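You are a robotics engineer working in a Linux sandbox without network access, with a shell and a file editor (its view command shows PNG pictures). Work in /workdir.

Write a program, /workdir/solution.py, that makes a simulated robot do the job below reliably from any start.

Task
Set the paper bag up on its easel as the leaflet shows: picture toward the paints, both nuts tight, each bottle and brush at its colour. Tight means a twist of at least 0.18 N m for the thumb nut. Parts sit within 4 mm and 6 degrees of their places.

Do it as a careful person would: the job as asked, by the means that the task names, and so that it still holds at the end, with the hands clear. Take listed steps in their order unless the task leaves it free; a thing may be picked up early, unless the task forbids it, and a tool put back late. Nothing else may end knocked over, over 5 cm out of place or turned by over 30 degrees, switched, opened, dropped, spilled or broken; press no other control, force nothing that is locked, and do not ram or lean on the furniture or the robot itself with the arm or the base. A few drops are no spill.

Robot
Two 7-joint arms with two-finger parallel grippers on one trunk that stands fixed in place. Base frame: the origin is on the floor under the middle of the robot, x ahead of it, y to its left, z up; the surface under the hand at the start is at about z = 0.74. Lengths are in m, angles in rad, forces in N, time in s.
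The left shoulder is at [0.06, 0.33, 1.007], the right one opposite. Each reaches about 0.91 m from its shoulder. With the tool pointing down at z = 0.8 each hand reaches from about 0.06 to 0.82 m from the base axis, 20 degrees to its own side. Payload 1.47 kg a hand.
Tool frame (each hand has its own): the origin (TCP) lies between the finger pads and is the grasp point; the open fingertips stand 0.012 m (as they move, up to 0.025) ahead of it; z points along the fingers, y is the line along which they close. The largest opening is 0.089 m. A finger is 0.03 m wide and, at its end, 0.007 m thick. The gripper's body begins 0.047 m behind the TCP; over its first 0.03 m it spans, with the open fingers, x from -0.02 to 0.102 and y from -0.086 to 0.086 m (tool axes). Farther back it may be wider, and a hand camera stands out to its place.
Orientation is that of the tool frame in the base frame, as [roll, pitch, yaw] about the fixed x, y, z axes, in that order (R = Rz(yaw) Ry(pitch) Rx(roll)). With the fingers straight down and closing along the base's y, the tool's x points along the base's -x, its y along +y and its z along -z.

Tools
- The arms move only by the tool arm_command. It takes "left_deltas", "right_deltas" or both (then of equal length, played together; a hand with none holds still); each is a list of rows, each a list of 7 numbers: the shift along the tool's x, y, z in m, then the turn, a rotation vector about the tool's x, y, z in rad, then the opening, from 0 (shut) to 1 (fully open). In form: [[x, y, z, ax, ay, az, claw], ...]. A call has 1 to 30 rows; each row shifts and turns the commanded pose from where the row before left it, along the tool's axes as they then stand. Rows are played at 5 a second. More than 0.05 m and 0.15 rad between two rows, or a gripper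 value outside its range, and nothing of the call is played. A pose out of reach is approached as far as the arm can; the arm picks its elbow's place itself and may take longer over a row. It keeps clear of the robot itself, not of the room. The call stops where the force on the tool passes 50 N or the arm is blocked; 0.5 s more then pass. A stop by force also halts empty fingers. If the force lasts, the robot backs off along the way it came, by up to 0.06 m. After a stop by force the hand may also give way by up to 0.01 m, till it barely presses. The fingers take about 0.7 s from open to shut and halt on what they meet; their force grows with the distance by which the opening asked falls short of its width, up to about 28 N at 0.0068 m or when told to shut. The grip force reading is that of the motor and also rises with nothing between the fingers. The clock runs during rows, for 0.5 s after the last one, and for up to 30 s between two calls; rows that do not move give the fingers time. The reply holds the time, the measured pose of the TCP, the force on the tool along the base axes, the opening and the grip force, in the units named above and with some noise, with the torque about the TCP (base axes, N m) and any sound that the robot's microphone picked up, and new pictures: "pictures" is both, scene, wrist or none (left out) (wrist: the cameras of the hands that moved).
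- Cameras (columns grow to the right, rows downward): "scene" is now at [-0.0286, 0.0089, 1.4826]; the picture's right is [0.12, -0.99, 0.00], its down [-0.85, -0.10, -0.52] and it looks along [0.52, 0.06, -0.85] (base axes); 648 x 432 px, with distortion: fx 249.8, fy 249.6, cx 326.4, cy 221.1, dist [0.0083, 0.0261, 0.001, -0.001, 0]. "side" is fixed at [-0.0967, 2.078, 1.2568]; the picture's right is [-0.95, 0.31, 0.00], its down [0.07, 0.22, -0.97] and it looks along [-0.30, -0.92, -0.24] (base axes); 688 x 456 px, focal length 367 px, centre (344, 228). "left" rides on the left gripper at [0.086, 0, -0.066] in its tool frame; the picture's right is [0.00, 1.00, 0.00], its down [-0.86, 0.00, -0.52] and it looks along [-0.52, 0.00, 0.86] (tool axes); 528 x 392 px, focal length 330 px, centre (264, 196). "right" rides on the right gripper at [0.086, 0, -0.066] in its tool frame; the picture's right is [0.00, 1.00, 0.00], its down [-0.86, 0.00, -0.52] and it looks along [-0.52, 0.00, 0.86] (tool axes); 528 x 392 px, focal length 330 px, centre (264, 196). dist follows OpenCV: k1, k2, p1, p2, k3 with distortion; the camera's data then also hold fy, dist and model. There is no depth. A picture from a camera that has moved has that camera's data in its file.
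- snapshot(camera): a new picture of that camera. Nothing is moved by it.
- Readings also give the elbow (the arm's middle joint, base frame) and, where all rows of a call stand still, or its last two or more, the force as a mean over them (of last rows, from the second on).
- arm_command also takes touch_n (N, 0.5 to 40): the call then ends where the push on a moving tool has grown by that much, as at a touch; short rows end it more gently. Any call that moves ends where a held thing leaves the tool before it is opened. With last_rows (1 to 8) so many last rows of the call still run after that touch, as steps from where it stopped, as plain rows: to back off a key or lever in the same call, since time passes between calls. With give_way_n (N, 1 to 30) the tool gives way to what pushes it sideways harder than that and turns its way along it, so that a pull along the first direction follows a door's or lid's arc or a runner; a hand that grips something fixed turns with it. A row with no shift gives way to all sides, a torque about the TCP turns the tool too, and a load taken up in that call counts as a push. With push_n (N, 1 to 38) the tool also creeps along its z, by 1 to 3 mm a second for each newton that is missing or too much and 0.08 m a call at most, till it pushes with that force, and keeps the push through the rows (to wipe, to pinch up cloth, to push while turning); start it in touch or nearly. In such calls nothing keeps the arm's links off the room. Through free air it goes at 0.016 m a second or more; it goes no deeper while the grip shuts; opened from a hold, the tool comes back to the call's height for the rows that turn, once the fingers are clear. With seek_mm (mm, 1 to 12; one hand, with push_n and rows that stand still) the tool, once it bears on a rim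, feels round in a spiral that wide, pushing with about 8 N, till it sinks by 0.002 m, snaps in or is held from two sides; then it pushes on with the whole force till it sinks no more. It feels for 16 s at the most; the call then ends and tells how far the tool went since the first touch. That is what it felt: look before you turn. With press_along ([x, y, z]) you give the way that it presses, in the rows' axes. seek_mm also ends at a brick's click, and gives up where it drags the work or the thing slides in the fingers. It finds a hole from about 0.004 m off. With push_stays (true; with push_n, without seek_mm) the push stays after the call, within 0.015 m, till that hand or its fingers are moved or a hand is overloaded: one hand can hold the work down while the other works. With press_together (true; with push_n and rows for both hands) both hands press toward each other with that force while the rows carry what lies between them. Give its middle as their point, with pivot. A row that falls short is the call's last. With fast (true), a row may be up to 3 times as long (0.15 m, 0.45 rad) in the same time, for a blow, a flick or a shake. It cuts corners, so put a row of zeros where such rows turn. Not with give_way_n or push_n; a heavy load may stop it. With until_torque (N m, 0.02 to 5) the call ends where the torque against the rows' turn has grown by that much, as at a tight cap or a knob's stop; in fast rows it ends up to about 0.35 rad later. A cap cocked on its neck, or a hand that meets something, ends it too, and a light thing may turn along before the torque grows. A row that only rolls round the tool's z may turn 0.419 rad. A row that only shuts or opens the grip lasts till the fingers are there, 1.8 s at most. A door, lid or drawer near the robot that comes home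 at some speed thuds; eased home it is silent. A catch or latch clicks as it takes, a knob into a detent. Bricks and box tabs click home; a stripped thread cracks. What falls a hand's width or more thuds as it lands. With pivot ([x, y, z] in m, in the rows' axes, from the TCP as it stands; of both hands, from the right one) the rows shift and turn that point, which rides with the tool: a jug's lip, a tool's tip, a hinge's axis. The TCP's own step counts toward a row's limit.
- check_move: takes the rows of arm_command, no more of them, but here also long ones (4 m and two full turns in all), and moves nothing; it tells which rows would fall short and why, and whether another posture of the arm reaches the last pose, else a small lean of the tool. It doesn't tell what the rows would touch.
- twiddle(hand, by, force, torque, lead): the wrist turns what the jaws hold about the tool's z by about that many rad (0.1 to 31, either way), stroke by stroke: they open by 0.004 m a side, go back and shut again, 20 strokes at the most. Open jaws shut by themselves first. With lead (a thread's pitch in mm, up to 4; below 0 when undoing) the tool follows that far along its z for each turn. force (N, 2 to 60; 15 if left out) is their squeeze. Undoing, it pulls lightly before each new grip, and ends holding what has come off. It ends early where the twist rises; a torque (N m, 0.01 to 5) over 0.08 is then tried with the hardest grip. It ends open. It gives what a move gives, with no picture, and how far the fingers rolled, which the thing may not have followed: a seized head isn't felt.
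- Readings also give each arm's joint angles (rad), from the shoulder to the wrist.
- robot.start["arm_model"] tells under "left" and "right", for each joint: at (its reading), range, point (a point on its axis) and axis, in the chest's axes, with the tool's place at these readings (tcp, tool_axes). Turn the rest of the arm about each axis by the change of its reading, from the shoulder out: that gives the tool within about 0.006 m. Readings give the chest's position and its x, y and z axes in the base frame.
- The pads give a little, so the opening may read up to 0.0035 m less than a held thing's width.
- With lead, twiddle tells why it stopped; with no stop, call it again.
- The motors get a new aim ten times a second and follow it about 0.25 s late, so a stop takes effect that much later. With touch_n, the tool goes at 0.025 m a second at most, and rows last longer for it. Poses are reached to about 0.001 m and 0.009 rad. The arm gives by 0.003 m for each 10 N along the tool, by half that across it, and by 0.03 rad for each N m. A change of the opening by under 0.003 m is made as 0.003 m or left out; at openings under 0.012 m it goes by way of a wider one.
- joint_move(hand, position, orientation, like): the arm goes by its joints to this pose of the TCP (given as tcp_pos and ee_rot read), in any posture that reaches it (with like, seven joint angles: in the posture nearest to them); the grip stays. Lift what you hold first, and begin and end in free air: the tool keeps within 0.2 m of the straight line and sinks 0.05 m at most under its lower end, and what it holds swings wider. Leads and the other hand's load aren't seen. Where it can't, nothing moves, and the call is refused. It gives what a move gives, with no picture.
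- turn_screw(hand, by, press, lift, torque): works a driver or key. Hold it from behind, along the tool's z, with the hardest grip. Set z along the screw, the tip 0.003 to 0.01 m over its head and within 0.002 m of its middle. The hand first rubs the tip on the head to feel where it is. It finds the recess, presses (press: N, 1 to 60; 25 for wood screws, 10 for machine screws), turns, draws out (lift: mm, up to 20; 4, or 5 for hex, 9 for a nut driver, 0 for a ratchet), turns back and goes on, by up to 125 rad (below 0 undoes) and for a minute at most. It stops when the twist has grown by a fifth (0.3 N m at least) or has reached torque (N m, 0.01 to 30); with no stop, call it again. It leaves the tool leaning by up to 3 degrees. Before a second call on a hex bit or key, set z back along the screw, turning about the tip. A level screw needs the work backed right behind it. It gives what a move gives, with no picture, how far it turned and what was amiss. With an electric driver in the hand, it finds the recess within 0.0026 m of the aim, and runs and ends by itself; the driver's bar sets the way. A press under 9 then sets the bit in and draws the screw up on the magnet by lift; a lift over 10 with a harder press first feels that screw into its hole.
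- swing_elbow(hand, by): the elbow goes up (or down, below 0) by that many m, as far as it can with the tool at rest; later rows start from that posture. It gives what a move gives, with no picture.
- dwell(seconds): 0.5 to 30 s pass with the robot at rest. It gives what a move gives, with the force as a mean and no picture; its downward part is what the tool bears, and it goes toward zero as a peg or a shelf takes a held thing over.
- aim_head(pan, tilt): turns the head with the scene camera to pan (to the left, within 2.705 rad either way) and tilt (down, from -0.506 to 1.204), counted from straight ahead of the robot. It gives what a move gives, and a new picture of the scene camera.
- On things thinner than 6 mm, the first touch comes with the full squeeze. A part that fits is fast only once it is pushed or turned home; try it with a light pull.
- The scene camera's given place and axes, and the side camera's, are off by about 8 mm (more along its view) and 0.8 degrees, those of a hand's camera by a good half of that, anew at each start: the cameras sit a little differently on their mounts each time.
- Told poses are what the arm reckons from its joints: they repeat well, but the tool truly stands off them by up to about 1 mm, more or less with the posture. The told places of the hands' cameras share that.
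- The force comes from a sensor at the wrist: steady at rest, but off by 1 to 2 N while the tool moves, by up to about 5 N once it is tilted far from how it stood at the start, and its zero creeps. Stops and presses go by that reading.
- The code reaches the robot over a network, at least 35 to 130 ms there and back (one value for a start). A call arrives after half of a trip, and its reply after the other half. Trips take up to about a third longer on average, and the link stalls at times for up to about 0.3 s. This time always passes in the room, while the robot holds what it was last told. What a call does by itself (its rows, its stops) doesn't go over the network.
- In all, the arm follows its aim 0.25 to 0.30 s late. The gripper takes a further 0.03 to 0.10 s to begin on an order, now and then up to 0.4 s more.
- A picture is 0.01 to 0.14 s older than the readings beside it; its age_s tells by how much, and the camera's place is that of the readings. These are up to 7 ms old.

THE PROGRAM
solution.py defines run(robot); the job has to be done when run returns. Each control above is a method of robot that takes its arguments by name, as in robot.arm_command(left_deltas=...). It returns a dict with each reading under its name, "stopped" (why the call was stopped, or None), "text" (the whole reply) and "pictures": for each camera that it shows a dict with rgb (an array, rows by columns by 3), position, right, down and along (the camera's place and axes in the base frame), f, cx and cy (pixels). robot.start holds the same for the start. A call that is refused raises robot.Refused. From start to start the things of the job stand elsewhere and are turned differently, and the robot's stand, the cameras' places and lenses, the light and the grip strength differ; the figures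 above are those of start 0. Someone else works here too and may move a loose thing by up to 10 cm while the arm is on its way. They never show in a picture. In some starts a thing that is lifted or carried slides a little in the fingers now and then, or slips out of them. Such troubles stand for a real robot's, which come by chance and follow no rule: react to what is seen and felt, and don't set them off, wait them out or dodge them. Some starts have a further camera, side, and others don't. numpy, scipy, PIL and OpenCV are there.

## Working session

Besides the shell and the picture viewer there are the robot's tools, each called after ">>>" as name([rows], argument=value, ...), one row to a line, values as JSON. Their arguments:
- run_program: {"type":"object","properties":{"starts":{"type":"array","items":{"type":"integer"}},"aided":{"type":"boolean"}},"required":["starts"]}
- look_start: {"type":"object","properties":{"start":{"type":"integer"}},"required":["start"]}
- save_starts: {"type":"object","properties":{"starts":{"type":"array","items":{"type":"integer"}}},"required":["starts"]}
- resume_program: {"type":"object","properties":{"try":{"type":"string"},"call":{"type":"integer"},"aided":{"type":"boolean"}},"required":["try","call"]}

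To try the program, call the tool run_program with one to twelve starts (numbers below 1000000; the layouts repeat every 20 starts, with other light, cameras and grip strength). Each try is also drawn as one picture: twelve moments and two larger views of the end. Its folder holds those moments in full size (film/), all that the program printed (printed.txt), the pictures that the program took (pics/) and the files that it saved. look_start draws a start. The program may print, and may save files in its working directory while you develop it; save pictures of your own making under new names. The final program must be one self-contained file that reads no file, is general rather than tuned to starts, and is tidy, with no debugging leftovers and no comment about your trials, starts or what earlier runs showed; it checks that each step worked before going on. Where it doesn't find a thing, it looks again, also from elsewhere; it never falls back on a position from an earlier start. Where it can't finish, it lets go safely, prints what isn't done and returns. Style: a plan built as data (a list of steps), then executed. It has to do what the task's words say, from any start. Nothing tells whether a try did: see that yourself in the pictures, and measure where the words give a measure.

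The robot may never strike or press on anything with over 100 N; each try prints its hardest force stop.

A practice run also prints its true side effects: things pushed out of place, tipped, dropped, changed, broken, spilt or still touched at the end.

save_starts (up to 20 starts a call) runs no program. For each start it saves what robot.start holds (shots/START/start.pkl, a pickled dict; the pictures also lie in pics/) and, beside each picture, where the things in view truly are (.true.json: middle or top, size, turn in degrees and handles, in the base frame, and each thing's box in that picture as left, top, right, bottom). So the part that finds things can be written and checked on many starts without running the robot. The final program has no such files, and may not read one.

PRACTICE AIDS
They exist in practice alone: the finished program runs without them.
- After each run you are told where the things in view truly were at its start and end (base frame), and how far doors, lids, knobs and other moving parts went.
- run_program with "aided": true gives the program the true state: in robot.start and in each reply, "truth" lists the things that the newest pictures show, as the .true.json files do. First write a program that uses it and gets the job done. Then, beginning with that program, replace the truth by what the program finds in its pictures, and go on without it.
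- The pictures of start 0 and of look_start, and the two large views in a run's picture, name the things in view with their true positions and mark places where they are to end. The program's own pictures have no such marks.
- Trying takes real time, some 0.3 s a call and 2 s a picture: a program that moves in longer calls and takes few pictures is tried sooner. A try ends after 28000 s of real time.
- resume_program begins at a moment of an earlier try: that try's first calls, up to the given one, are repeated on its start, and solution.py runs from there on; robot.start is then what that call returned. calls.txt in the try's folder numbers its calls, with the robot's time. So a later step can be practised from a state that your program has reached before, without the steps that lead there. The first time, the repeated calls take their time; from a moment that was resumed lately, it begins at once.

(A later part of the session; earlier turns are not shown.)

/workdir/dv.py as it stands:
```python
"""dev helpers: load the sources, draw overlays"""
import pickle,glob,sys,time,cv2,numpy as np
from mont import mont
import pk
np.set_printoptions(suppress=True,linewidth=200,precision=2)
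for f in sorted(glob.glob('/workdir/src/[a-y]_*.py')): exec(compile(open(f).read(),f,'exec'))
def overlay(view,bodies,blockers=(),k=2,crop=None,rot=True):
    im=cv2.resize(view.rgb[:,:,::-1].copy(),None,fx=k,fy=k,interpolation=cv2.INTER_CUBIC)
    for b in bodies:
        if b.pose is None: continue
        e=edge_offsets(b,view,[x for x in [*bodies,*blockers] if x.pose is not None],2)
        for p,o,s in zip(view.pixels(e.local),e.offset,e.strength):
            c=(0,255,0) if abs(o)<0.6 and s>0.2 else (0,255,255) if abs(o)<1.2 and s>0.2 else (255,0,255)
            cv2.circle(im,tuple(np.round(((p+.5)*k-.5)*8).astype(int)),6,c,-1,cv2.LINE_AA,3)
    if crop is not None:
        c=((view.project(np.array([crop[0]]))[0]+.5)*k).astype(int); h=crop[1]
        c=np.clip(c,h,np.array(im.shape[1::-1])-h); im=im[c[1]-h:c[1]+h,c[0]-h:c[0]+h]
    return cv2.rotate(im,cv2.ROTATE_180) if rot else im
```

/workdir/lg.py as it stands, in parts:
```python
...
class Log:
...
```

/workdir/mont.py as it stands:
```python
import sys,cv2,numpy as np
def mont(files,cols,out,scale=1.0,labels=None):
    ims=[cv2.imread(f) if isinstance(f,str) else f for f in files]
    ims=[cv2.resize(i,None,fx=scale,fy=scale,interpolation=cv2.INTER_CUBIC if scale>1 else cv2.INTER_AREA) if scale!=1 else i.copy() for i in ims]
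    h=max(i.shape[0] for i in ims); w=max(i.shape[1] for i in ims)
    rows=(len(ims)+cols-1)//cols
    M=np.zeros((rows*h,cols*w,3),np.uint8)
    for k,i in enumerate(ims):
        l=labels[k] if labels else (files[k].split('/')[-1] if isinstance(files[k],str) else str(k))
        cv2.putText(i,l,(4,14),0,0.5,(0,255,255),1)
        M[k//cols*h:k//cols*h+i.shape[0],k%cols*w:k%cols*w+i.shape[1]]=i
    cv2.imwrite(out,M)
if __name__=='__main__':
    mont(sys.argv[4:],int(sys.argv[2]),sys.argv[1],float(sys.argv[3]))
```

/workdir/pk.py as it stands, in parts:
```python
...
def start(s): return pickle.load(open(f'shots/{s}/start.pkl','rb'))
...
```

```bash
cd /workdir; cat src/f_job.py
```

```text
# ------------------------------------------------------------ doing the job

NUT_PITCH, NUT_TORQUE = 1.0, 0.28
FEEL = sorted(((i + j % 2 / 2, j * 0.87) for i in range(-3, 4) for j in range(-3, 4)), key=lambda spot: norm(spot))[:25]


class Job(Scene):
    """The steps that the plan is made of."""

    def posts(self, part):
        """The uprights that guide this part to its place."""
        if part.kind not in (bag(), bar(), nut()):
            return []
        return [self.parts[f'{side} upright'] for side, sign in (('left', 1), ('right', -1)) if sign * part.place[1, 3] >= 0]

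    def seat(self, part):
        """Where the part belongs on the easel as that now stands."""
        pose = self.base.pose @ part.place
        tops = np.array([carry(post.pose, (0, 0, POST_HEIGHT + 10))[0] for post in self.posts(part)])
        if len(tops):
            across = tops[0] - tops[-1] if len(tops) == 2 else pose[:3, 1]
            pose = shift(*tops.mean(0)[:2], pose[2, 3]) @ turn(Z, np.degrees(np.arctan2(-across[0], across[1])))
        return pose

    def seats(self, part):
        return [SimpleNamespace(pose=lambda yaw=yaw: self.seat(part) @ turn(Z, yaw), depth=part.depth, clear=part.clear,
                                final=True) for yaw in part.kind.yaws]

    def spare_places(self, part):
        """Where the part can be put down to be taken anew."""
        if part.rack is not None and part.kind is not upright():
            poses, depth = [self.board.pose @ part.rack @ turn(Z, yaw) for yaw in part.kind.yaws], RACK_TOP - RACK_FLOOR
        else:
            spots = [self.board.pose @ shift(x, y) for x in (-130, -100) for y in (0, -70, 70, -140, 140, -210, 210)]
            others = planes_of([thing for thing in self.things(part) if thing is not self.board])
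            room = clearance(carry(np.array(spots), part.shape.rims), np.zeros(len(part.shape.rims)), others)
            poses = [spots[k] @ turn(Z, yaw) for k in np.argsort(-room.clip(0, 35), kind='stable')[:2] if room[k] > 8
                     for yaw in part.kind.yaws]
            depth = 0
        return [SimpleNamespace(pose=lambda pose=pose: pose, depth=depth, clear=depth + 15, final=False) for pose in poses]

    def lift_for(self, part):
        """How far the part has to go straight up to be free."""
        if norm(part.pose[:2, 3] - (self.base.pose @ part.place)[:2, 3]) < 8:
            return max(part.clear + (self.base.pose @ part.place)[2, 3] - part.pose[2, 3], 15) + part.slide
        return 30 + part.slide

    @staticmethod
    def standoff(part, hold):
        """How far behind its grip the hand has to be for the fingers to be off the part."""
        return float(np.clip(38 - carry(hold, part.shape.corners)[:, 2].min(), 55, 85))

    def room_cost(self, part, tools, openings):
        """A cost for how close the hand comes to other things; infinite where it would touch them."""
        floor = planes_of([self.table, self.board])
        others = planes_of([thing for thing in [*self.things(part), *self.keep_out] if thing is not self.board])
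        least = np.min([hand_clearance(tools, opening, others) for opening in openings], 0)
        low = np.min([hand_clearance(tools, opening, floor) for opening in openings], 0)
        return np.where((least > 1.5) & (low > 1.2), 6 / np.maximum(least, 1), np.inf)

    def placing_strain(self, arm, part, holds, place):
        """The cost of bringing the part to a place with each of these holds (its poses in the tool's frame)."""
        tools = place.pose() @ inv(holds)
        cost = np.maximum(arm.strain(tools), arm.strain(raised(tools, place.clear + part.slide)))
        foot = carry(inv(LENS) @ holds, (0, 0, 0))[:, 0]
        sidelong = angle_between(foot, rotate(inv(LENS) @ holds, -Z))
        return cost + 1.5 * ((abs(foot[:, 1]) > 0.53 * foot[:, 2]) | (sidelong < 9))

    def placing_room(self, part, hold, width, place):
        tool = place.pose() @ inv(hold)
        way = [raised(tool, height) for height in np.linspace(0, place.clear, 4)]
        away = min((self.room_cost(part, between(tool, back, 20, 9), [width + 7]).max()
                    for back in self.retreats(part, tool, hold)))
        return max(self.room_cost(part, np.array(way), [width]).max(), self.room_cost(part, tool[None], [width + 7])[0], away)

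    def retreats(self, part, tool, hold):
        back = self.standoff(part, hold)
        return [tool @ shift(z=-back), raised(tool, back)]

    def approach(self, arm, part, grip, tool):
        """The cost of the best way in to a grip, and the pose that it starts from, in the grip's frame."""
        opening = grip.width + 2 * grip.play
        best, there = (np.inf, None), self.room_cost(part, tool[None], [opening, grip.width])[0]
        for extra, back in enumerate(self.retreats(part, tool, inv(grip.tool)) if there < np.inf else []):
            way = between(tool, back, 15, 9)
            if hand_clearance(inv(tool @ inv(grip.tool)) @ way, opening, part.shape.planes).min() > 1:
                cost = max(there, self.room_cost(part, way, [opening]).max()) + arm.strain(back) / 4 + extra
                best = min(best, (cost, inv(tool) @ back), key=lambda each: each[0])
        return best

    def choose_grip(self, part, places):
        """The arm, grip and way in that best serve both to take the part and to bring it to one of the places."""
        grips = part.kind.grips
        holds = inv([grip.tool for grip in grips])
        starts = [part.pose]
        if part.kind.flips and part.pose[2, 2] < 0.4:
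            starts.append(part.pose @ shift(*part.shape.middle) @ turn(Y, 180) @ shift(*-part.shape.middle))
        options = []
        for start, arm in product(starts, self.arms):
            tools = start @ inv(holds)
            rolls = arm.posture(tools).roll
            taking = np.maximum(arm.strain(tools), arm.strain(raised(tools, self.lift_for(part))))
            taking += [grip.cost for grip in grips] + abs(rolls - arm.roll) / 400 + 0.15 * arm.parked
            for place in places:
                costs = taking + self.placing_strain(arm, part, holds, place)
                costs += abs(rolls - arm.posture(place.pose() @ inv(holds)).roll) / 400
                options += [(costs[k], k, start, arm, place, tools[k]) for k in np.flatnonzero(costs < 25)]
        ways_in, feasible = {}, []
        for cost, k, start, arm, place, tool in sorted(options, key=lambda option: option[0]):
            if feasible and cost + 0.3 > min(feasible)[0] or len(feasible) > 40:
                break
            key = k, id(start), arm
            ways_in[key] = ways_in.get(key) or self.approach(arm, part, grips[k], tool)
            cost += ways_in[key][0]
            if cost < np.inf:
                cost += self.placing_room(part, holds[k], grips[k].width, place)
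            if cost < np.inf:
                feasible.append((cost, len(feasible), start, arm, grips[k], ways_in[key][1]))
        if not feasible:
            return None
        part.put(min(feasible)[2])
        return min(feasible)[3:]

    def choose_place(self, arm, part, places):
        """The best of the places for the part as it is held now."""
        costs = [self.placing_strain(arm, part, part.local[None], place)[0]
                 + abs(arm.posture(place.pose() @ inv(part.local)).roll - arm.roll) / 400 for place in places]
        costs = [cost if cost == np.inf else cost + self.placing_room(part, part.local, arm.opening + 1, place)
                 for cost, place in zip(costs, places)]
        return places[np.argmin(costs)] if min(costs, default=np.inf) < np.inf else None

    def pick(self, part, arm, grip, back):
        """Takes the part, after a last look at it."""
        self.park(self.other(arm))
        arm.jaws = grip.width + 2 * grip.play
        planned = part.pose @ grip.tool
        self.move(arm, planned @ back)
        view = self.photo(arm)
        if not self.resight(part, view):
            part.lose()
            raise Trouble(f'the {part.name} is not where it was')
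        tool, lift = view.told @ arm.mount.local @ inv(view.camera) @ part.pose @ grip.tool, self.lift_for(part)
        if norm(untwist(inv(planned) @ tool)) > 6:
            raise Trouble(f'the {part.name} has shifted')
        way = unit(back[:3, 3])
        arm.glide(tool @ back, 5)
        if arm.glide(tool @ shift(*6 * way), 5, touch_n=5) or arm.glide(tool, 1.5, touch_n=3):
            short = norm(arm.pose[:3, 3] - tool[:3, 3])
            arm.glide(arm.pose @ (shift(*2 * way) if short < 3 else back), 10)
            if short >= 3:
                raise Trouble(f'the fingers met something on the way to the {part.name}')
        off = untwist(inv(arm.pose) @ tool)
        arm.grip(0)
        if not -4 < arm.opening - grip.width < 2.5:
            arm.grip(grip.width + 2 * grip.play)
            arm.glide(arm.pose @ back)
            raise Trouble(f'the fingers missed the {part.name}')
        arm.held, part.parent, part.seated = part, arm, False
        part.local = part.hold = twist(off * [1, 0, 1, 0, 1, 0]) @ inv(grip.tool)
        arm.rise(lift, 8)

    def steer(self, arm, pose, pace, **until):
        """Moves the held part straight to this pose."""
        return arm.glide(pose @ inv(arm.held.local), pace, arm.held.local[:3, 3], **until)

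    def watch(self, arm, place):
        """Brings the other hand to where it sees the held part's lower end from the side."""
        part, helper = arm.held, self.other(arm)
        target = raised(place.pose(), place.depth + 12)[:3, 3]
        side = unit(arm.pose[:3, 1] * [1, 1, 0])
        side *= np.sign(side @ (target - helper.shoulder) + 300 * side[0])
        seated = Body(hand(round(arm.opening) + 7).shape, place.pose() @ inv(part.local))
        with suppress(NoWay):
            self.look(helper, target, 210, side - 0.7 * Z, past=self.things(part),
                      planes=np.concatenate([self.obstacles(helper), seated.planes]))

    def measure_held(self, arm):
        """Measures how the part sits in the fingers and to the easel.  Returns how far its lower end was off."""
        part = arm.held
        down = rotate(inv(arm.pose), -Z)
        frame = arm.pose @ shift(z=10) @ turn(Y, np.degrees(np.arctan2(down[0], down[2])))
        views = [self.photo(each) for each in self.arms if not each.parked]
        before, part.local = part.local, part.hold
        self.gauge(part, views, frame, (1, 0.7, 1, 0.3, 0.6, 0.3), (3, 0.4, 9, 0.2, 3.5, 0.2))
        if norm((part.local - part.hold)[:3, 3]) > 2.5:
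            part.hold = part.local
        return norm((part.local - before)[:3, 3])

    def line_up(self, arm, place):
        """Brings the held part over its place, with the other hand watching."""
        part = arm.held
        for _ in range(4):
            self.move(arm, raised(place.pose(), place.clear + part.slide) @ inv(part.local))
            if place.depth and self.other(arm).parked:
                self.watch(arm, place)
            if self.measure_held(arm) < 4:
                return
            if self.choose_place(arm, part, [place]) is None:
                raise Trouble(f'the {part.name} has slid too far in the fingers')

    def lower_into(self, arm, place):
        """Brings the held part to its place, feels it in, and lets go."""
        part, mouth = arm.held, place.depth
        self.line_up(arm, place)

        def height():
            return part.pose[2, 3] - place.pose()[2, 3]

        def hover(above, aside, pace):
            if self.steer(arm, shift(*aside, above) @ place.pose(), pace, touch_n=3):
                arm.rise(5, 3)

        def sink():
            for level, pace, force in ((mouth - 4, 1.2, 3), (3, 4, 5), (-4, 1.2, 3)):
                if height() > level + 0.5 and arm.rise(level - height(), pace, touch_n=force):
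                    return

        hover(place.clear, (0, 0), 4)
        misses = 0
        for attempt in range(len(FEEL)):
            hover(mouth + 5, FEEL[misses], 3)
            if attempt % 2 == 0 and self.measure_held(arm) > 1.5:
                misses = 0
                hover(mouth + 5, FEEL[misses], 2)
            hover(mouth + 2.5, FEEL[misses], 1.5)
            sink()
            for _ in range(3):
                if not 2.5 < height() < mouth - 3:
                    break
                push = 0.5 * unit(arm.force * [1, 1, 0])
                arm.rise(2, 2)
                self.measure_held(arm)
                arm.play([shift(*push) @ arm.aim])
                sink()
            if height() < max(2.5, 0.4 * mouth):
                return self.let_go(arm, place.final)
            arm.rise(max(mouth - height(), 0) + 4, 4)
            misses += 1
        arm.rise(place.clear + part.slide - height(), 10)
        raise Trouble(f'the {part.name} does not go in')

    def let_go(self, arm, on_easel):
        """Opens the fingers and draws the hand off the part."""
        part, hold = arm.held, arm.held.local
        arm.rise(0.8, 2)
        arm.held = None
        part.put(part.pose, self.base if on_easel else None)
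        arm.grip(arm.opening + 9)
        self.back_off(arm, self.retreats(part, arm.aim, hold))

    def back_off(self, arm, goals):
        planes = self.obstacles(arm)
        ways = [between(arm.aim, goal, 10, 5) for goal in goals]
        ways = [way[:max(1, np.argmin(np.r_[arm.posture(way).slack > 4, False]))] for way in ways]
        arm.play(max(ways, key=lambda way: np.minimum(arm.clearance(way, planes), 3).mean() + len(way) / 8))

    def sits_at(self, part, pose):
        """Whether the part, as it is known, is at this pose."""
        turned = min(abs(heading(inv(pose @ turn(Z, yaw)) @ part.pose)) for yaw in part.kind.yaws)
        return (norm(part.middle - carry(pose, part.shape.middle)[0]) < 3.2 and angle_between(part.pose[:3, 2], Z) < 4.5
                and (part.kind.round or turned < 4.5))

    def shows_at(self, part, pose, views):
        """Whether the pictures show the part at this pose on the easel."""
        part.put(min((pose @ turn(Z, yaw) for yaw in part.kind.yaws), key=lambda each: abs(heading(inv(each) @ part.pose))), self.base)
        shown = self.gauge(part, views, part.pose, (0.6, 0.6, 0.6, 0.4, 0.4, 1.2), (1.5, 1.5, 7, 1.5, 1.5, 2))
        return shown and self.sits_at(part, pose)

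    def confirm(self, arm, part, pose):
        """Checks by sight that the part sits at this pose: from where the hands are, or else from the front."""
        if self.shows_at(part, pose, [self.photo(each) for each in self.arms if not each.parked]):
            return True
        self.park(self.other(arm))
        target, views = carry(pose, part.shape.middle)[0], []
        for aside in (0.6, -0.6):
            with suppress(NoWay):
                views.append(self.look(arm, target, 240, rotate(self.base.pose, X + aside * Y - 0.8 * Z), past=self.things(part)))
        return bool(views) and self.shows_at(part, pose, views)

    def install(self, name):
        """Brings a part to its place, by way of a spare place if it cannot be held suitably at once."""
        part = self.parts[name]
        for _ in range(3):
            if part.local is None:
                self.find(part)
                if self.sits_at(part, self.seat(part)):
                    part.put(part.pose, self.base)
                    part.seated = True
            if part.seated:
                return
            if not isinstance(part.parent, Arm):
                choice = self.choose_grip(part, self.seats(part)) or self.choose_grip(part, self.spare_places(part))
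                if choice is None:
                    part.lose()
                    raise Trouble(f'the {name} cannot be gripped where it is')
                self.pick(part, *choice)
            arm = part.parent
            place = self.choose_place(arm, part, self.seats(part)) or self.choose_place(arm, part, self.spare_places(part))
            if place is None:
                raise Trouble(f'the {name} cannot be set down as it is held')
            self.lower_into(arm, place)
            part.seated = place.final and self.confirm(arm, part, self.seat(part))
            if not part.seated:
                part.lose()
        if not part.seated:
            raise Trouble(f'the {name} is not in its place')

    def choose_stroke(self, part):
        """The arm and the row of poses with which the nut is best turned clockwise."""
        foot = self.seat(part)[:3, 3] - NUT_RISE * Z
        options = []
        for arm, pitch in product(self.arms, (0, 10, -10, 18, -18, 26, -26)):
            slant, aside = np.radians(abs(pitch)), -pitch / 4.5
            depth = (4.5 - (15 - abs(aside)) * np.sin(slant)) / np.cos(slant)
            grip = turn(Y, -pitch) @ DOWN @ shift(aside, 0, depth - fingertip(27))
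            tools = np.array([shift(*foot + 7 * Z) @ turn(Z, -yaw) @ grip for yaw in range(0, 720, 15)])
            costs = arm.strain(tools) + self.room_cost(part, tools, [27, 37])
            smooth = abs(np.diff(arm.posture(tools).roll)) < 60
            for first, steps in product(range(24), (12, 8, 6, 4)):
                if smooth[first:first + steps].all():
                    cost = (costs[first:first + steps + 1].max() + arm.strain(raised(tools[first], 22)) / 4 + 12 / steps
                            + abs(pitch) / 10 + 0.3 * arm.parked)
                    options.append((cost, arm, tools[first], 15 * steps))
        cost, arm, start, sweep = min(options, key=lambda option: option[0])
        if cost == np.inf:
            raise Trouble(f'the {part.name} cannot be turned')
        return arm, start, sweep

    def tighten(self, name):
        """Screws a nut down stroke by stroke, until the wrist feels the twist that is asked for."""
        part = self.parts[name]
        if part.tight:
            return
        self.install(name)
        arm, start, sweep = self.choose_stroke(part)
        self.park(self.other(arm))
        arm.jaws = 42
        self.move(arm, raised(start, 22))
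        view = self.photo(arm)
        self.gauge(part, [view], shift(*part.middle), (0.6, 0.6, 1, 0.3, 0.3, 0.3))
        told = view.told @ arm.mount.local @ inv(view.camera)
        axis = carry(told, part.middle)[0] * [1, 1, 0]
        start = shift(*axis - self.seat(part)[:3, 3] * [1, 1, 0]) @ start

        def stroke(angles):
            return [shift(*axis - NUT_PITCH * angle / 360 * Z) @ turn(Z, -angle) @ shift(*-axis) @ start for angle in angles]

        arm.glide(start, 3, touch_n=4)
        turned, firm = 0, False
        try:
            while not part.tight:
                if turned > 360 * (NUT_RISE / NUT_PITCH + 3):
                    raise Trouble(f'the {name} does not get tight')
                arm.play(stroke([0]))
                arm.grip(0)
                if not 22 < arm.opening < 30:
                    raise Trouble(f'the fingers missed the {name}')
                before = arm.pose
                angles = np.arange(1.5, 45.1, 1.5) if firm else np.arange(7.5, sweep + 1, 7.5)
                stopped = arm.play(stroke(angles), until_torque=NUT_TORQUE if firm else 0.16)
                went = -heading(arm.pose @ inv(before)) % 360 if stopped else angles[-1]
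                went = 0 if went > angles[-1] + 20 else went
                turned += went
                part.tight, firm = firm and stopped, stopped
                arm.jaws = 37
                arm.play([arm.aim] * 2 + stroke(np.linspace(went, 0, int(went / 20) + 2)[1:] if not part.tight else [went]), fast=True)
        finally:
            arm.grip(40)
            self.back_off(arm, [raised(arm.aim, 40), arm.aim @ shift(z=-40)])
        down = raised(self.seat(part), -NUT_RISE)
        part.put(down, self.base)
        if not self.confirm(arm, part, down):
            part.tight = False
            raise Trouble(f'the {name} is not down on the bar')

    def inspect(self):
        """Looks the finished easel over from the front."""
        self.park(self.left)
        target = carry(self.base.pose, (0, 0, 120))[0]
        views = [self.look(self.right, target, 330, rotate(self.base.pose, X + aside * Y - 0.7 * Z)) for aside in (0.5, -0.1)]
        for part in self.parts.values():
            pose = raised(self.base.pose @ part.place, -NUT_RISE * part.tight)
            if part.seated and not self.shows_at(part, pose, views):
                print(f'The {part.name} does not show at its place.')

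    def recover(self):
        """After a trouble: gets both hands free of whatever they touch."""
        for arm in self.arms:
            if not arm.parked and self.board.local is not None and arm.clearance(arm.pose[None], self.obstacles(arm))[0] < 5:
                away = shift(*40 * unit(arm.pose[:3, 3] - self.other(arm).pose[:3, 3])) @ arm.aim
                self.back_off(arm, [raised(arm.aim, 40), arm.aim @ shift(z=-40), away])

    def finish(self):
        """Puts down what is still held and takes both hands clear."""
        for arm in self.arms:
            if arm.held:
                place = self.choose_place(arm, arm.held, self.spare_places(arm.held))
                if place:
                    self.lower_into(arm, place)
                else:
                    arm.glide(raised(arm.pose, self.board.pose[2, 3] - 15 - carry(arm.held.pose, arm.held.shape.corners)[:, 2].min()), 5, touch_n=4)
                    self.let_go(arm, False)
            self.park(arm)


# ------------------------------------------------------------------ the plan

def step(title, action, *arguments, after=None):
    return SimpleNamespace(title=title, action=action, arguments=arguments, after=after)


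PLAN = [
    step('find the easel', Job.find_easel),
    step('survey the left side', Job.survey, 'left', after='find the easel'),
    step('survey the right side', Job.survey, 'right', after='survey the left side'),
    step('find the parts', Job.take_stock, after='survey the right side'),
    step('stand the right upright', Job.install, 'right upright', after='find the parts'),
    step('stand the left upright', Job.install, 'left upright', after='stand the right upright'),
    step('slide the bag in', Job.install, 'bag', after='stand the left upright'),
    step('lay the bar on', Job.install, 'bar', after='slide the bag in'),
    step('screw on the left nut', Job.tighten, 'left nut', after='lay the bar on'),
    step('screw on the right nut', Job.tighten, 'right nut', after='lay the bar on'),
    step('stand the red bottle', Job.install, 'red bottle', after='find the parts'),
    step('stand the green bottle', Job.install, 'green bottle', after='find the parts'),
    step('stand the black brush', Job.install, 'black brush', after='find the parts'),
    step('stand the blue brush', Job.install, 'blue brush', after='find the parts'),
    step('look the easel over', Job.inspect, after='find the parts'),
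    step('take the hands clear', Job.finish),
]
ATTEMPTS = 5


def run(robot):
    job, done = Job(robot), {None}
    for each in PLAN:
        for _ in range(ATTEMPTS if each.after in done else 0):
            try:
                job.recover()
                each.action(job, *each.arguments)
            except (Trouble, robot.Refused) as trouble:
                print(f'Trying to {each.title}: {trouble}')
            else:
                done.add(each.title)
                break
    undone = [each.title for each in PLAN if each.title not in done]
    print('Not done: ' + ', '.join(undone) + '.' if undone else 'The easel is set up.')
```

```bash
cd /workdir; cat src/z_debug.py mock.py ed.py lg.py
```

```text
# ---- development add-on
import pickle as _pickle, time as _time, traceback as _tb, os as _os
np.set_printoptions(suppress=True, linewidth=200, precision=2)
_L = SimpleNamespace(n=0, events=[], t=0.0, calls=0, truth=None, job=None, depth=0)
def _say(*a):
    with open('dbg.txt', 'a') as f: print(f'[{_L.t:6.1f} #{_L.calls}]', ' ' * _L.depth, *a, file=f)
class _Robot:
    def __init__(s, r): s.r, s.start, s.Refused = r, r.start, r.Refused
    def __getattr__(s, name):
        def call(**k):
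            _L.calls += 1
            rep = getattr(s.r, name)(**k)
            _L.t = float(rep.get('time', _L.t) or _L.t); _L.last = rep
            if rep.get('truth'): _L.truth = rep['truth']
            _L.events.append(('call', _L.calls, name, k, {a: b for a, b in rep.items() if a != 'pictures'}))
            if name == 'check_move' and 'fall short' in rep['text']: _say('check_move:', rep['text'][:300].replace('\n', ' '))
            if rep.get('stopped'):
                side = 'left' if 'left_deltas' in k else 'right'
                if 'changed by as much' not in rep['stopped']: _say('   stop:', rep['stopped'][:120], np.array(rep[side + '_wrist_force']), np.array(rep[side + '_ft_torque']))
            for line in rep['text'].split('\n') if name != 'check_move' else []:
                if not line.startswith(('time', 'left_', 'right_', 'chest', 'head pan', 'stops so far', 'stopped in', 'left joints allow', 'right joints allow', 'picture')) and name not in ('snapshot', 'swing_elbow'): _say('   TEXT', line[:200])
            return rep
        return call
def _name(job, x):
    if x is None: return None
    for k in ('left', 'right', 'base', 'board'):
        if getattr(job, k) is x: return k
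    return x.name
def _state(job):
    return dict(parts={k: (p.local, _name(job, p.parent), p.seated, p.tight, p.hold, p.last_seen) for k, p in job.parts.items()}, base=job.base.local, board=job.board.local,
                arms={a.side: dict(pose=a.pose, opening=a.opening, elbow=a.elbow, mount=a.mount.local, held=_name(job, a.held), parked=a.parked, roll=a.roll, aim=a.aim, jaws=a.jaws, sag=a.sag) for a in job.arms},
                surveyed=len(job.keep_out) == len(KEEP_OUT))
def _arg(job, a):
    if isinstance(a, View): return ('view', a.n, a.local)
    if isinstance(a, (Part, Arm)): return ('thing', _name(job, a))
    if isinstance(a, list): return ('list', [_arg(job, b) for b in a])
    if isinstance(a, SimpleNamespace): return ('other', None)
    return ('plain', a)
def _true(part):
    words = {'upright': 'upright', 'bag': 'gift bag', 'bar': 'slotted', 'nut': 'thumb nut', 'red bottle': 'red craft', 'green bottle': 'pine craft', 'black brush': 'black mop', 'blue brush': 'blue mop'}
    key = [w for k, w in words.items() if k in part.name][0] if part.name != 'bar' else 'slotted'
    c = [t for t in _L.truth or [] if key in t['name']]
    if not c or part.local is None: return ''
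    t = min(c, key=lambda t: norm(np.array(t['centre']) * 1000 - part.middle))
    return f"err {(part.middle - np.array(t['centre']) * 1000).round(1)} true tilt {t.get('tilt')} yaw {t.get('yaw')}"
def _where(job, part):
    if part.local is None: return 'not found'
    return f'{untwist(inv(job.base.pose) @ part.pose).round(1)} {_true(part)}'
def _desc(arm, T):
    at = arm.posture(T); return f"{arm.side} tilt {angle_between(T[:3, 2], -Z):.0f} cam {T[:3, 0].round(1)} slack {at.slack:.0f} roll {at.roll:.0f} bend {at.bend:.0f}"
def _wrap(name, before=None, after=None, log=False):
    f = getattr(Job, name)
    def g(job, *a, **k):
        if log: _L.events.append(('vision', _L.calls, name, [_arg(job, x) for x in a], _state(job)))
        if before: _say(name, before(job, *a))
        t = _time.process_time(); _L.depth += 1
        try: r = f(job, *a, **k)
        except Trouble as e: _say('!!', name, e); raise
        finally: _L.depth -= 1
        if after: _say(name, '->', after(job, r, *a), f'cpu {_time.process_time() - t:.1f}')
        return r
    g.__name__ = name; setattr(Job, name, g)
_photo = Scene.photo
def photo(job, arm=None):
    v = _photo(job, arm); _L.n += 1; v.n = _L.n
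    pic = dict(list(_L.last['pictures'].values())[0]); pic['rgb'] = cv2.imencode('.png', pic['rgb'])[1]
    _L.events.append(('photo', _L.calls, v.n, arm and arm.side, pic, _state(job), _L.truth))
    return v
Scene.photo = photo
_wrap('find_easel', after=lambda j, r: untwist(j.base.pose))
_wrap('survey', after=lambda j, r, side: f"base {untwist(j.base.pose)} mount {untwist(getattr(j, side).mount.local)}")
_wrap('take_stock', after=lambda j, r: untwist(inv(j.base.pose) @ j.board.pose))
_wrap('search', after=lambda j, r, p, v: f'{p.name} {[x.n for x in v] if len(v) < 5 else ""} {_where(j, p)}', log=True)
_wrap('find', before=lambda j, p, *a: p.name)
_wrap('resight', after=lambda j, r, p, v: f'{r} {p.name} [{v.n}] {_where(j, p)}', log=True)
_wrap('gauge', after=lambda j, r, p, v, *a: f'{r} {p.name} {[x.n for x in v]} {_where(j, p)} share {agreement(p, v, j.things())[0]:.2f}', log=True)
_wrap('pick', before=lambda j, p, arm, grip, back: f'{p.name} {_desc(arm, p.pose @ grip.tool)} at {carry(grip.tool, [0, 0, fingertip(grip.width)])[0].round()}',
      after=lambda j, r, p, arm, *a: f'opening {arm.opening:.1f}')
_wrap('lower_into', before=lambda j, arm, place: f'{arm.held.name} {_desc(arm, place.pose() @ inv(arm.held.local))} final {place.final} at {untwist(inv(j.base.pose) @ place.pose())}')
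_wrap('measure_held', after=lambda j, r, arm: f'moved {r:.2f}')
_wrap('steer', after=lambda j, r, arm, pose, pace: f'{r} to {untwist(inv(j.seat(arm.held)) @ pose)[:3]} at {untwist(inv(j.seat(arm.held)) @ arm.held.pose)[:3]} F {arm.force}')
_rise = Arm.rise
def rise(arm, h, pace, **k):
    r = _rise(arm, h, pace, **k)
    if k and arm.held: _say('sink ->', r, untwist(inv(_L.job.seat(arm.held)) @ arm.held.pose)[:3], arm.force)
    return r
Arm.rise = rise
_init = Scene.__init__
def init(j, r): _init(j, r); _L.job = j
Scene.__init__ = init
_wrap('watch', after=lambda j, r, arm, place: _desc(j.other(arm), j.other(arm).pose))
_wrap('confirm', after=lambda j, r, arm, p, pose: f'{r} {p.name}')
_wrap('choose_stroke', after=lambda j, r, p: f'{_desc(r[0], r[1])} sweep {r[2]}')
_wrap('install', before=lambda j, n: n)
_wrap('tighten', before=lambda j, n: n)
_wrap('inspect', before=lambda j: '')
_wrap('finish', before=lambda j: '')
for _s in PLAN: _s.action = getattr(Job, _s.action.__name__)
_run = run
def run(robot):
    try: _run(_Robot(robot))
    except Exception: _tb.print_exc(); print(_tb.format_exc())
    finally:
        _pickle.dump(dict(start={k: v for k, v in robot.start.items() if k != 'pictures'}, events=_L.events), open('log.pkl', 'wb'))
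        _say('end; cpu', round(_time.process_time()))
"""kinematic mock with truth for perception: checks planning on all layouts"""
from dv import *
import dv
class Refused(Exception): pass
class Mock:
    Refused=Refused
    def __init__(s,n):
        s.start=pk.start(n); s.n=n; s.time=0; s.calls=0; s.T={};s.o={};s.q={}
        for side in('left','right'):
            a=Arm(s,side); s.T[side]=a.pose; s.o[side]=a.opening; s.q[side]=a.joints
        s.model={side:Arm(s,side) for side in s.T}; s.width=None; s.turned=0; s.limit=set(); s.ymin=0; s.swings=0
    def reply(s,stopped=None):
        r={'stopped':stopped,'text':stopped or ''}
        for side,T in s.T.items():
            at=s.model[side].posture(T)
            r.update({side+'_tcp_pos':T[:3,3]/1000,side+'_ee_rot':Rotation.from_matrix(T[:3,:3]).as_euler('xyz'),side+'_opening':s.o[side]/1000,side+'_elbow':s.model[side].links(s.q[side])[0][3]/1000,side+'_wrist_force':[0,0,0],side+'_joint angles':np.radians(s.q[side])})
        return r
    def arm_command(s,**k):
        side='left' if 'left_deltas' in k else 'right'; rows=np.array(k[side+'_deltas']); assert 1<=len(rows)<=30
        lim=3 if k.get('fast') else 1
        assert norm(rows[:,:3],axis=1).max()<=0.05*lim and norm(rows[:,3:6],axis=1).max()<=0.15*lim and 0<=rows[:,6].min() and rows[:,6].max()<=1,rows
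        s.calls+=1; s.time+=0.7+0.2*len(rows); stop=None
        for r in rows:
            s.move(side,s.T[side]@twist([*r[:3]*1000,*np.degrees(r[3:6])])); s.o[side]=r[6]*89 if r[6]>0 else s.width-1
            if 'until_torque' in k:
                s.turned+=np.degrees(norm(r[3:6]))
                if s.turned>2200: stop='the torque grew; now the measured'; break
        return s.reply(stop)
    def check_move(s,**k): return {'text':'ok'}
    def jac(s,side):
        p,ax=s.model[side].links(s.q[side]); return np.r_[np.radians(np.cross(ax,p[7]-p[:7])).T,ax.T],p
    def move(s,side,G):
        for b in between(s.T[side],G,8,2):
            J,p=s.jac(side); a=s.model[side]; R=np.eye(3)
            for ax,d in zip(a.axes,s.q[side]-a.rest): R=R@cv2.Rodrigues(ax*np.radians(d))[0]
            R=R@a.pose[:3,:3]; e=np.r_[b[:3,3]-p[7],np.degrees(cv2.Rodrigues(b[:3,:3]@R.T)[0][:,0])]; r=a.ranges; W=np.ones(7)
            for _ in range(2):
                dq=W*(np.linalg.pinv(J*W,1e-3)@e); W=W*~((s.q[side]+dq<r[:,0])|(s.q[side]+dq>r[:,1]))
            s.q[side]=s.q[side]+dq; s.T[side]=b
            r=s.model[side].ranges
            if s.q[side][3]<30 and not s.limit: print('   STRAIGHT',side,s.q[side].round(),desc(s.model[side],b),b[:3,3].round(),[f.name for f in __import__('traceback').extract_stack()[4:-2]])
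            if ((s.q[side]<r[:,0]).any() or (s.q[side]>r[:,1]).any()) and not s.limit: print('   LIMIT',side,s.q[side].round(),desc(s.model[side],b),b[:3,3].round(),[f.name for f in __import__('traceback').extract_stack()[4:-2]])
            if (s.q[side]<r[:,0]).any() or (s.q[side]>r[:,1]).any(): s.limit.add((side,int(np.argmax((s.q[side]<r[:,0])|(s.q[side]>r[:,1])))))
            if side=='right': s.ymin=min(s.ymin,p[3,1])
    def swing_elbow(s,hand,by):
        z0=s.jac(hand)[1][3,2]
        for _ in range(400):
            J,p=s.jac(hand); nul=np.linalg.svd(J)[2][-1]; z=[s.model[hand].links(s.q[hand]+k*nul*0.7)[0][3,2] for k in(-1,0,1)]
            if np.argmax(z)==1: break
            s.q[hand]=s.q[hand]+(np.argmax(z)-1)*nul*0.7
        s.swings+=1; s.time+=3; return s.reply()
def true_poses(n):
    B=shift(*pk.basepos(n)*1000,749); out={}; nuts=['left nut','right nut']
    for t in pk.truth(n):
        c=np.array(t['centre'])*1000
        if 'slotted' in t['name']: out['bar']=shift(*c)@turn(Z,t['yaw']+90)@shift(z=-5)
        if 'bottle' in t['name']: out['red bottle' if 'red' in t['name'] else 'green bottle']=shift(*c)@(turn(Z,-90)@turn(Y,90) if t['tilt']>45 else EYE)@shift(z=-50)
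        if 'nut' in t['name'] and nuts: out[nuts.pop(0)]=shift(*c)@turn(Z,180 if t['tilt']<80 else t['yaw']+90)@turn(Y,t['tilt'])@shift(z=-7)
    return B,out
def desc(arm,T):
    at=arm.posture(T); return f"{arm.side[0]} tilt {angle_between(T[:3,2],-Z):.0f} cam {np.round((T[:3,:3]@X),1)} slack {at.slack:.0f} roll {at.roll:.0f} bend {at.bend:.0f}"
def go(n,verbose=True):
    robot=Mock(n); B,poses=true_poses(n)
    class J(Job):
        def photo(s,arm=None): return SimpleNamespace(told=EYE,camera=EYE)
        def find_easel(s): s.base.put(B); s.board.put(B)
        def survey(s,side):
            arm=getattr(s,side); s.park(s.other(arm))
            for spot,d,yaw,slant in [((0,0),270,y,sl) for y,sl in ((0, 38), (90, 12), (180, 0), (270, 32))]+[((-60,arm.sign*290),340,y,sl) for y,sl in((270, 5), (90, 25), (20, 38))]:
                s.look_over(arm,spot,d,yaw,slant)
                if verbose>1: print('  look',desc(arm,arm.pose),arm.pose[:3,3].round(),round(robot.time))
        def take_stock(s):
            for p in s.parts.values():
                if p.rack is not None: p.put(B@p.rack)
                elif p.name in poses: p.put(poses[p.name])
                else: p.put(B@shift(-140,-150-60*('left' in p.name))); print('  made up',p.name)
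            s.keep_out=s.keep_out[1:]
        def resight(s,p,v): return True
        def gauge(s,*a): return True
        def find(s,part,near=None): part.put(part.last)
        def let_go(s,arm,e):
            p=arm.held; Job.let_go(s,arm,e); p.last=raised(p.pose,3.2); p.put(p.last,p.parent)
        def pick(s,part,arm,grip,back):
            robot.width=grip.width; print(f'  {part.name}: pick',desc(arm,part.pose@grip.tool),'at',carry(grip.tool,[0,0,fingertip(grip.width)])[0].round(),'w',grip.width,'back',back[:3,3].round(),f'{time.time()-t0:.0f}s'); Job.pick(s,part,arm,grip,back)
        def lower_into(s,arm,place):
            p=arm.held; hid=s.placing_strain(arm,p,p.local[None],place)[0]-max(arm.strain(place.pose()@inv(p.local)),arm.strain(raised(place.pose()@inv(p.local),place.clear+p.slide)))
            print('      place',desc(arm,raised(place.pose()@inv(p.local),place.clear)),'final' if place.final else 'SPARE','HIDDEN' if hid>1 else '',round(float(s.placing_room(p,p.local,arm.opening+1,place)),1)); s.hid=hid>1; Job.lower_into(s,arm,place)
        def watch(s,arm,place): Job.watch(s,arm,place); h=s.other(arm); print('      watch','NONE' if h.parked else '',desc(h,h.pose),'along',(h.pose@LENS)[:3,2].round(1))
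        def choose_stroke(s,part):
            r=Job.choose_stroke(s,part); robot.turned=0; robot.width=27; print('      stroke',desc(r[0],r[1]),r[2]); return r
    for st in PLAN: st.action=getattr(J,st.action.__name__)
    dv.Job=J; t0=time.time(); run(robot); dv.Job=Job
    print('start',n,'robot time',round(robot.time),'calls',robot.calls,'cpu',round(time.time()-t0),'swings',robot.swings,'limits',robot.limit,'elbow y rel',round(robot.ymin-B[1,3]))
if __name__=='__main__':
    for n in map(int,sys.argv[2:]): print('=== start',n,pk.basepos(n)); go(n,int(sys.argv[1]))
def sub(f,a,b):
    f=f'/workdir/src/{f}' if '/' not in f else f
    s=open(f).read(); assert s.count(a)==1,(f,s.count(a),a); open(f,'w').write(s.replace(a,b))
def block(f,start,end,new):
    f=f'/workdir/src/{f}' if '/' not in f else f
    s=open(f).read(); assert s.count(start)==1,(f,s.count(start),start); i=s.index(start); j=len(s) if end is None else s.index(end,i+1); open(f,'w').write(s[:i]+new+s[j:])
A,B,C,D,E,F,Z_='a_geom.py','b_kit.py','c_vision.py','d_arm.py','e_see.py','f_job.py','z_debug.py'
"""offline access to a run's log"""
from dv import *
class Log:
    def __init__(s,run):
        d=pickle.load(open(glob.glob(f'/workdir/runs/{run}/**/log.pkl',recursive=True)[0],'rb')); s.start=d['start']; s.ev=d['events']
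        s.photos={e[2]:e for e in s.ev if e[0]=='photo'}; s.vis=[e for e in s.ev if e[0]=='vision']; s.calls={e[1]:e for e in s.ev if e[0]=='call'}
        s.Refused=Exception; s.job=Job(s); s.cache={}
    def thing(s,n): return None if n is None else s.job.parts.get(n) or getattr(s.job,n)
    def restore(s,st):
        j=s.job; j.base.local=st['base']; j.board.local=st['board']
        for k,(loc,par,se,ti,*more) in st['parts'].items(): p=j.parts[k]; p.local,p.parent,p.seated,p.tight=loc,s.thing(par),se,ti; p.hold,p.last_seen=more or (loc,None)
        for k,a in st['arms'].items():
            arm=getattr(j,k); arm.pose,arm.opening,arm.elbow,arm.parked,arm.roll,arm.aim,arm.jaws=[a[x] for x in('pose','opening','elbow','parked','roll','aim','jaws')]; arm.mount.local=a['mount']; arm.held=s.thing(a['held'])
        j.keep_out=[Body(sh,EYE,j.board) for sh in ([] if st['surveyed'] else [UNSURVEYED])+KEEP_OUT]
        return j
    def view(s,n):
        if n not in s.cache:
            _,_,_,side,pic,st,truth=s.photos[n]; pic=dict(pic); pic['rgb']=cv2.imdecode(pic['rgb'],1); blinds=[]
            for k,a in st['arms'].items():
                arm=Arm(s,k); arm.pose,arm.opening,arm.elbow=a['pose'],a['opening'],a['elbow']; blinds+=arm.bodies()[:1 if k==side else 2]
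            s.cache[n]=View(pic,getattr(s.job,side).mount if side else s.job.head_mount,blinds); s.cache[n].n=n; s.cache[n].truth=truth; s.cache[n].side=side
        return s.cache[n]
    def arg(s,a):
        if a[0]=='view': v=s.view(a[1]); v.local=a[2]; return v
        if a[0]=='thing': return s.thing(a[1])
        if a[0]=='list': return [s.arg(b) for b in a[1]]
        return a[1]
    def at(s,e):
        s.restore(e[4]); return [s.arg(a) for a in e[3]]
    def show(s,n):
        s.restore(s.photos[n][5]); return overlay(s.view(n),s.job.things() if s.job.base.local is not None else [])
```

```bash
cd /workdir; ls runs | tr '\n' ' '; cat > t17.py <<'E'
from lg import *
for run in sys.argv[1:]:
    L=Log(run); print(run, np.degrees(L.start['arm_model']['left']['range']).round().tolist())
    for side in('left','right'):
        q=np.array([np.degrees(e[4][side+'_joint angles']) for e in L.ev if e[0]=='call' and side+'_joint angles' in e[4]])
        print(side,'min',q.min(0).round(),'max',q.max(0).round(),'last',q[-1].round())
    print('swings',sum(e[2]=='swing_elbow' for e in L.ev if e[0]=='call'))
E
python t17.py $(ls runs | grep 012_)
```

```text
002_start11 003_start16 004_start16 005_start16 006_start12 006_start2 006_start22 007_start12 008_start12 009_start12 010_start0 010_start1 010_start10 010_start13 010_start16 010_start17 010_start18 010_start3 010_start4 010_start5 010_start7 010_start8 011_start0 011_start1 011_start10 011_start16 011_start17 011_start18 011_start3 011_start7 011_start8 012_start0 012_start12 012_start18 012_start3 012_start7 013_start12 012_start0 [[-175.0, 175.0], [-116.0, 118.0], [-175.0, 175.0], [-3.0, 181.0], [-175.0, 175.0], [-95.0, 178.0], [-175.0, 175.0]]
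left min [ -34.  -53.  -36.   86.  -23.   33. -153.] max [ 61.  24.  61. 153.  23.  96. 121.] last [-27. -30. -10. 119.  -5.  91. -96.]
right min [ -27.  -45.  -36.   91.  -36.   42. -133.] max [ 73.  40.  56. 156.  63.  97. 131.] last [   7.  -36.  -22.  120.  -13.   93. -102.]
swings 6
012_start12 [[-175.0, 175.0], [-116.0, 118.0], [-175.0, 175.0], [-3.0, 181.0], [-175.0, 175.0], [-95.0, 178.0], [-175.0, 175.0]]
left min [ -16.  -42.  -54.   84.  -33.   39. -143.] max [ 83.  25.  35. 144.  22.  95. 118.] last [ 10. -38. -33. 118. -20.  95. -19.]
right min [  -2.  -44.  -35.   81.  -26.   36. -137.] max [ 65.  35.  28. 150.  16.  98. 126.] last [   7.  -37.  -23.  121.  -13.   93. -102.]
swings 4
012_start18 [[-175.0, 175.0], [-116.0, 118.0], [-175.0, 175.0], [-3.0, 181.0], [-175.0, 175.0], [-95.0, 178.0], [-175.0, 175.0]]
left min [ -47.  -42.  -62.   53.  -24.   36. -139.] max [ 75.  40.  49. 136.  32.  97. 102.] last [-20.  26.  25.  88. -23.  69. -79.]
right min [ -13.  -43.  -45.   65. -109.   42. -155.] max [ 66.  51.  67. 124.  59.  98. 145.] last [  10.   12.   49.   97.  -27.   68. -113.]
swings 8
012_start3 [[-175.0, 175.0], [-116.0, 118.0], [-175.0, 175.0], [-3.0, 181.0], [-175.0, 175.0], [-95.0, 178.0], [-175.0, 175.0]]
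left min [-112.  -47.  -42.   69.  -50.   41. -144.] max [ 60.  77. 144. 138.  21. 129. 135.] last [-112.   77.  142.  112.  -50.  129.   21.]
right min [  -3.  -39.  -71.   69.  -30.   29. -151.] max [105.  42.  28. 158.  68.  95. 125.] last [  -3.  -34.  -16.  121.   -9.   92. -107.]
swings 7
012_start7 [[-175.0, 175.0], [-116.0, 118.0], [-175.0, 175.0], [-3.0, 181.0], [-175.0, 175.0], [-95.0, 178.0], [-175.0, 175.0]]
left min [-169.  -85.  -49.   39. -110.  -12. -143.] max [ 78.  65. 175. 122.  59. 104. 144.] last [-121.  -64.  156.   54.   14.   31.  105.]
right min [ -19.  -50.  -54.   51.  -32.   39. -150.] max [ 72.  55.  35. 127.  72. 103. 100.] last [ -7.  36.   1.  87.  18.  42. -49.]
swings 8
```

```bash
cd /workdir; cat dv.py | head -30; python - <<'E'
import pk, numpy as np
s=pk.start(0); np.set_printoptions(suppress=True,precision=3,linewidth=200)
for side in ('left','right'):
    m=s['arm_model'][side]; print(side, np.degrees(m['at']).round()); print(np.c_[np.array(m['point']),np.array(m['axis'])])
E
grep -h "swing" -r runs/012_start7/calls.txt | head -10
```

```text
"""dev helpers: load the sources, draw overlays"""
import pickle,glob,sys,time,cv2,numpy as np
from mont import mont
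import pk
np.set_printoptions(suppress=True,linewidth=200,precision=2)
for f in sorted(glob.glob('/workdir/src/[a-y]_*.py')): exec(compile(open(f).read(),f,'exec'))
def overlay(view,bodies,blockers=(),k=2,crop=None,rot=True):
    im=cv2.resize(view.rgb[:,:,::-1].copy(),None,fx=k,fy=k,interpolation=cv2.INTER_CUBIC)
    for b in bodies:
        if b.pose is None: continue
        e=edge_offsets(b,view,[x for x in [*bodies,*blockers] if x.pose is not None],2)
        for p,o,s in zip(view.pixels(e.local),e.offset,e.strength):
            c=(0,255,0) if abs(o)<0.6 and s>0.2 else (0,255,255) if abs(o)<1.2 and s>0.2 else (255,0,255)
            cv2.circle(im,tuple(np.round(((p+.5)*k-.5)*8).astype(int)),6,c,-1,cv2.LINE_AA,3)
    if crop is not None:
        c=((view.project(np.array([crop[0]]))[0]+.5)*k).astype(int); h=crop[1]
        c=np.clip(c,h,np.array(im.shape[1::-1])-h); im=im[c[1]-h:c[1]+h,c[0]-h:c[0]+h]
    return cv2.rotate(im,cv2.ROTATE_180) if rot else im
left [  39.  -15.  -14.  122.   -4.   73. -153.]
[[ 0.06   0.33   0.     0.     0.    -1.   ]
 [ 0.06   0.33   0.     0.634  0.773  0.   ]
 [ 0.002  0.378  0.283  0.199 -0.164 -0.966]
 [ 0.048  0.357  0.296  0.43   0.901 -0.064]
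 [ 0.363  0.204  0.268 -0.853  0.428  0.298]
 [ 0.363  0.204  0.268  0.449  0.894 -0.   ]
 [ 0.431  0.17   0.171 -0.001  0.001  1.   ]]
right [  57.  -22.  -19.  112.   -7.   88. -140.]
[[ 0.06  -0.33   0.     0.     0.     1.   ]
 [ 0.06  -0.33   0.    -0.838  0.546  0.   ]
 [ 0.001 -0.42   0.272 -0.201 -0.308  0.93 ]
 [ 0.04  -0.391  0.291 -0.633  0.766  0.117]
 [ 0.311 -0.177  0.359  0.769  0.639 -0.027]
 [ 0.311 -0.177  0.359 -0.639  0.769 -0.001]
 [ 0.37  -0.129  0.262  0.003  0.002 -1.   ]]
2 2.8 s swing_elbow
17 23.1 s swing_elbow
29 38.6 s swing_elbow
159 257.0 s swing_elbow
239 381.2 s swing_elbow
272 428.8 s swing_elbow
299 469.3 s swing_elbow
315 492.4 s swing_elbow
```

```bash
cd /workdir; cat > t18.py <<'E'
from lg import *
for run in sys.argv[1:]:
    L=Log(run); last={}
    for e in L.ev:
        if e[0]!='call' or 'left_joint angles' not in e[4]: continue
        now={s:(np.degrees(e[4][s+'_joint angles']).round(),1000*np.array(e[4][s+'_elbow']),e[4]['time']) for s in('left','right')}
        if e[2]=='swing_elbow':
            s=e[3]['hand']; print(run,s,last[s][0],'->',now[s][0],'dz',(now[s][1]-last[s][1])[2].round(),'dt',round(now[s][2]-last[s][2],1),[l[:90] for l in e[4]['text'].split('\n') if 'elbow' in l and not l.startswith(('left_','right_'))])
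        last=now
E
python t18.py 012_start7 012_start3 012_start18
```

```text
Traceback (most recent call last):
  File "/workdir/t18.py", line 8, in <module>
    s=e[3]['hand']; print(run,s,last[s][0],'->',now[s][0],'dz',(now[s][1]-last[s][1])[2].round(),'dt',round(now[s][2]-last[s][2],1),[l[:90] for l in e[4]['text'].split('\n') if 'elbow' in l and not l.startswith(('left_','right_'))])
                                ~~~~^^^
KeyError: 'right'
```

```bash
cd /workdir; sed -i "s/if e\[2\]=='swing_elbow':/if e[2]=='swing_elbow' and last:/" t18.py; python t18.py 012_start7 012_start3 012_start18
```

```text
012_start7 left [ 67.  34. -49.  94.  36.  47.  96.] -> [ 54.  28. -30.  96.  21.  43. 105.] dz 15.0 dt 1.8 []
012_start7 right [  15.  -41.  -35.  118.  -22.   96. -106.] -> [ -14.  -32.  -19.  119.  -10.   91. -120.] dz 24.0 dt 1.4 []
012_start7 right [ 32. -49. -41. 117. -31. 103. -96.] -> [ -19.  -31.  -15.  119.   -8.   91. -122.] dz 56.0 dt 1.7 []
012_start7 right [  -8.   41.   35.   74.    3.   75. -100.] -> [  -1.   39.   25.   74.   10.   76. -103.] dz 6.0 dt 3.3 []
012_start7 left [-101.  -85.  115.   60.  -14.   -6.   23.] -> [-125.  -68.  175.   51. -110.   22.   63.] dz 57.0 dt 4.2 []
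012_start7 left [-144.   52.  138.  116.  -33.  104.   57.] -> [-168.   39.  146.  118.  -21.   95.   42.] dz 45.0 dt 1.3 []
012_start7 left [-148.   49.  139.  116.  -31.  103.  144.] -> [-169.   39.  147.  118.  -20.   95.  132.] dz 36.0 dt 2.0 []
012_start3 left [  60.  -41.  -42.  136.  -26.   77. -118.] -> [  13.  -28.   -5.  138.   -3.   71. -141.] dz 34.0 dt 1.7 []
012_start3 right [ 83. -17. -57. 117. -30.  83. 125.] -> [ 69. -12. -45. 117. -25.  81. 121.] dz 6.0 dt 1.3 []
012_start3 right [105. -25. -71. 117. -24.  74. -47.] -> [ 94. -16. -65. 117. -16.  71. -54.] dz 14.0 dt 1.1 []
012_start3 right [ 94. -16. -65. 117. -16.  71. -54.] -> [ 81. -11. -53. 118. -10.  69. -59.] dz 6.0 dt 1.1 []
012_start3 right [  81.  -38.  -47.  133.  -28.   77. -103.] -> [  38.  -25.  -14.  134.   -6.   70. -122.] dz 35.0 dt 31.6 []
012_start3 left [-53. -47. 110. 122.  11.  41. -35.] -> [-84. -23. 144. 120. -32.  47.  -5.] dz 66.0 dt 3.2 []
012_start18 left [ 68.  32. -62.  96.  30.  70.  89.] -> [ 41.  20. -26.  97.  10.  65. 102.] dz 24.0 dt 2.0 []
012_start18 left [  18.  -42.  -36.  118.  -24.   97. -104.] -> [ -34.  -30.   -5.  120.   -2.   90. -128.] dz 34.0 dt 1.7 []
012_start18 right [ 28. -43. -33. 120. -22.  98. -91.] -> [  -2.  -35.  -17.  121.  -10.   92. -106.] dz 27.0 dt 2.0 []
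012_start18 left [-14.  30.  49.  57.  -5.  91. -61.] -> [ -7.  27.  36.  58.   3.  91. -65.] dz 6.0 dt 2.7 []
012_start18 left [ -7.  27.  36.  58.   3.  91. -65.] -> [ -7.  27.  36.  58.   3.  91. -65.] dz 0.0 dt 1.5 []
012_start18 left [ -7.  27.  36.  58.   3.  91. -65.] -> [ -7.  27.  36.  58.   3.  91. -65.] dz 0.0 dt 1.6 []
012_start18 right [ -6.  46.  67.  86. -48.  77. -84.] -> [ 17.  30.  29.  88. -21.  65. -98.] dz 44.0 dt 2.4 []
```

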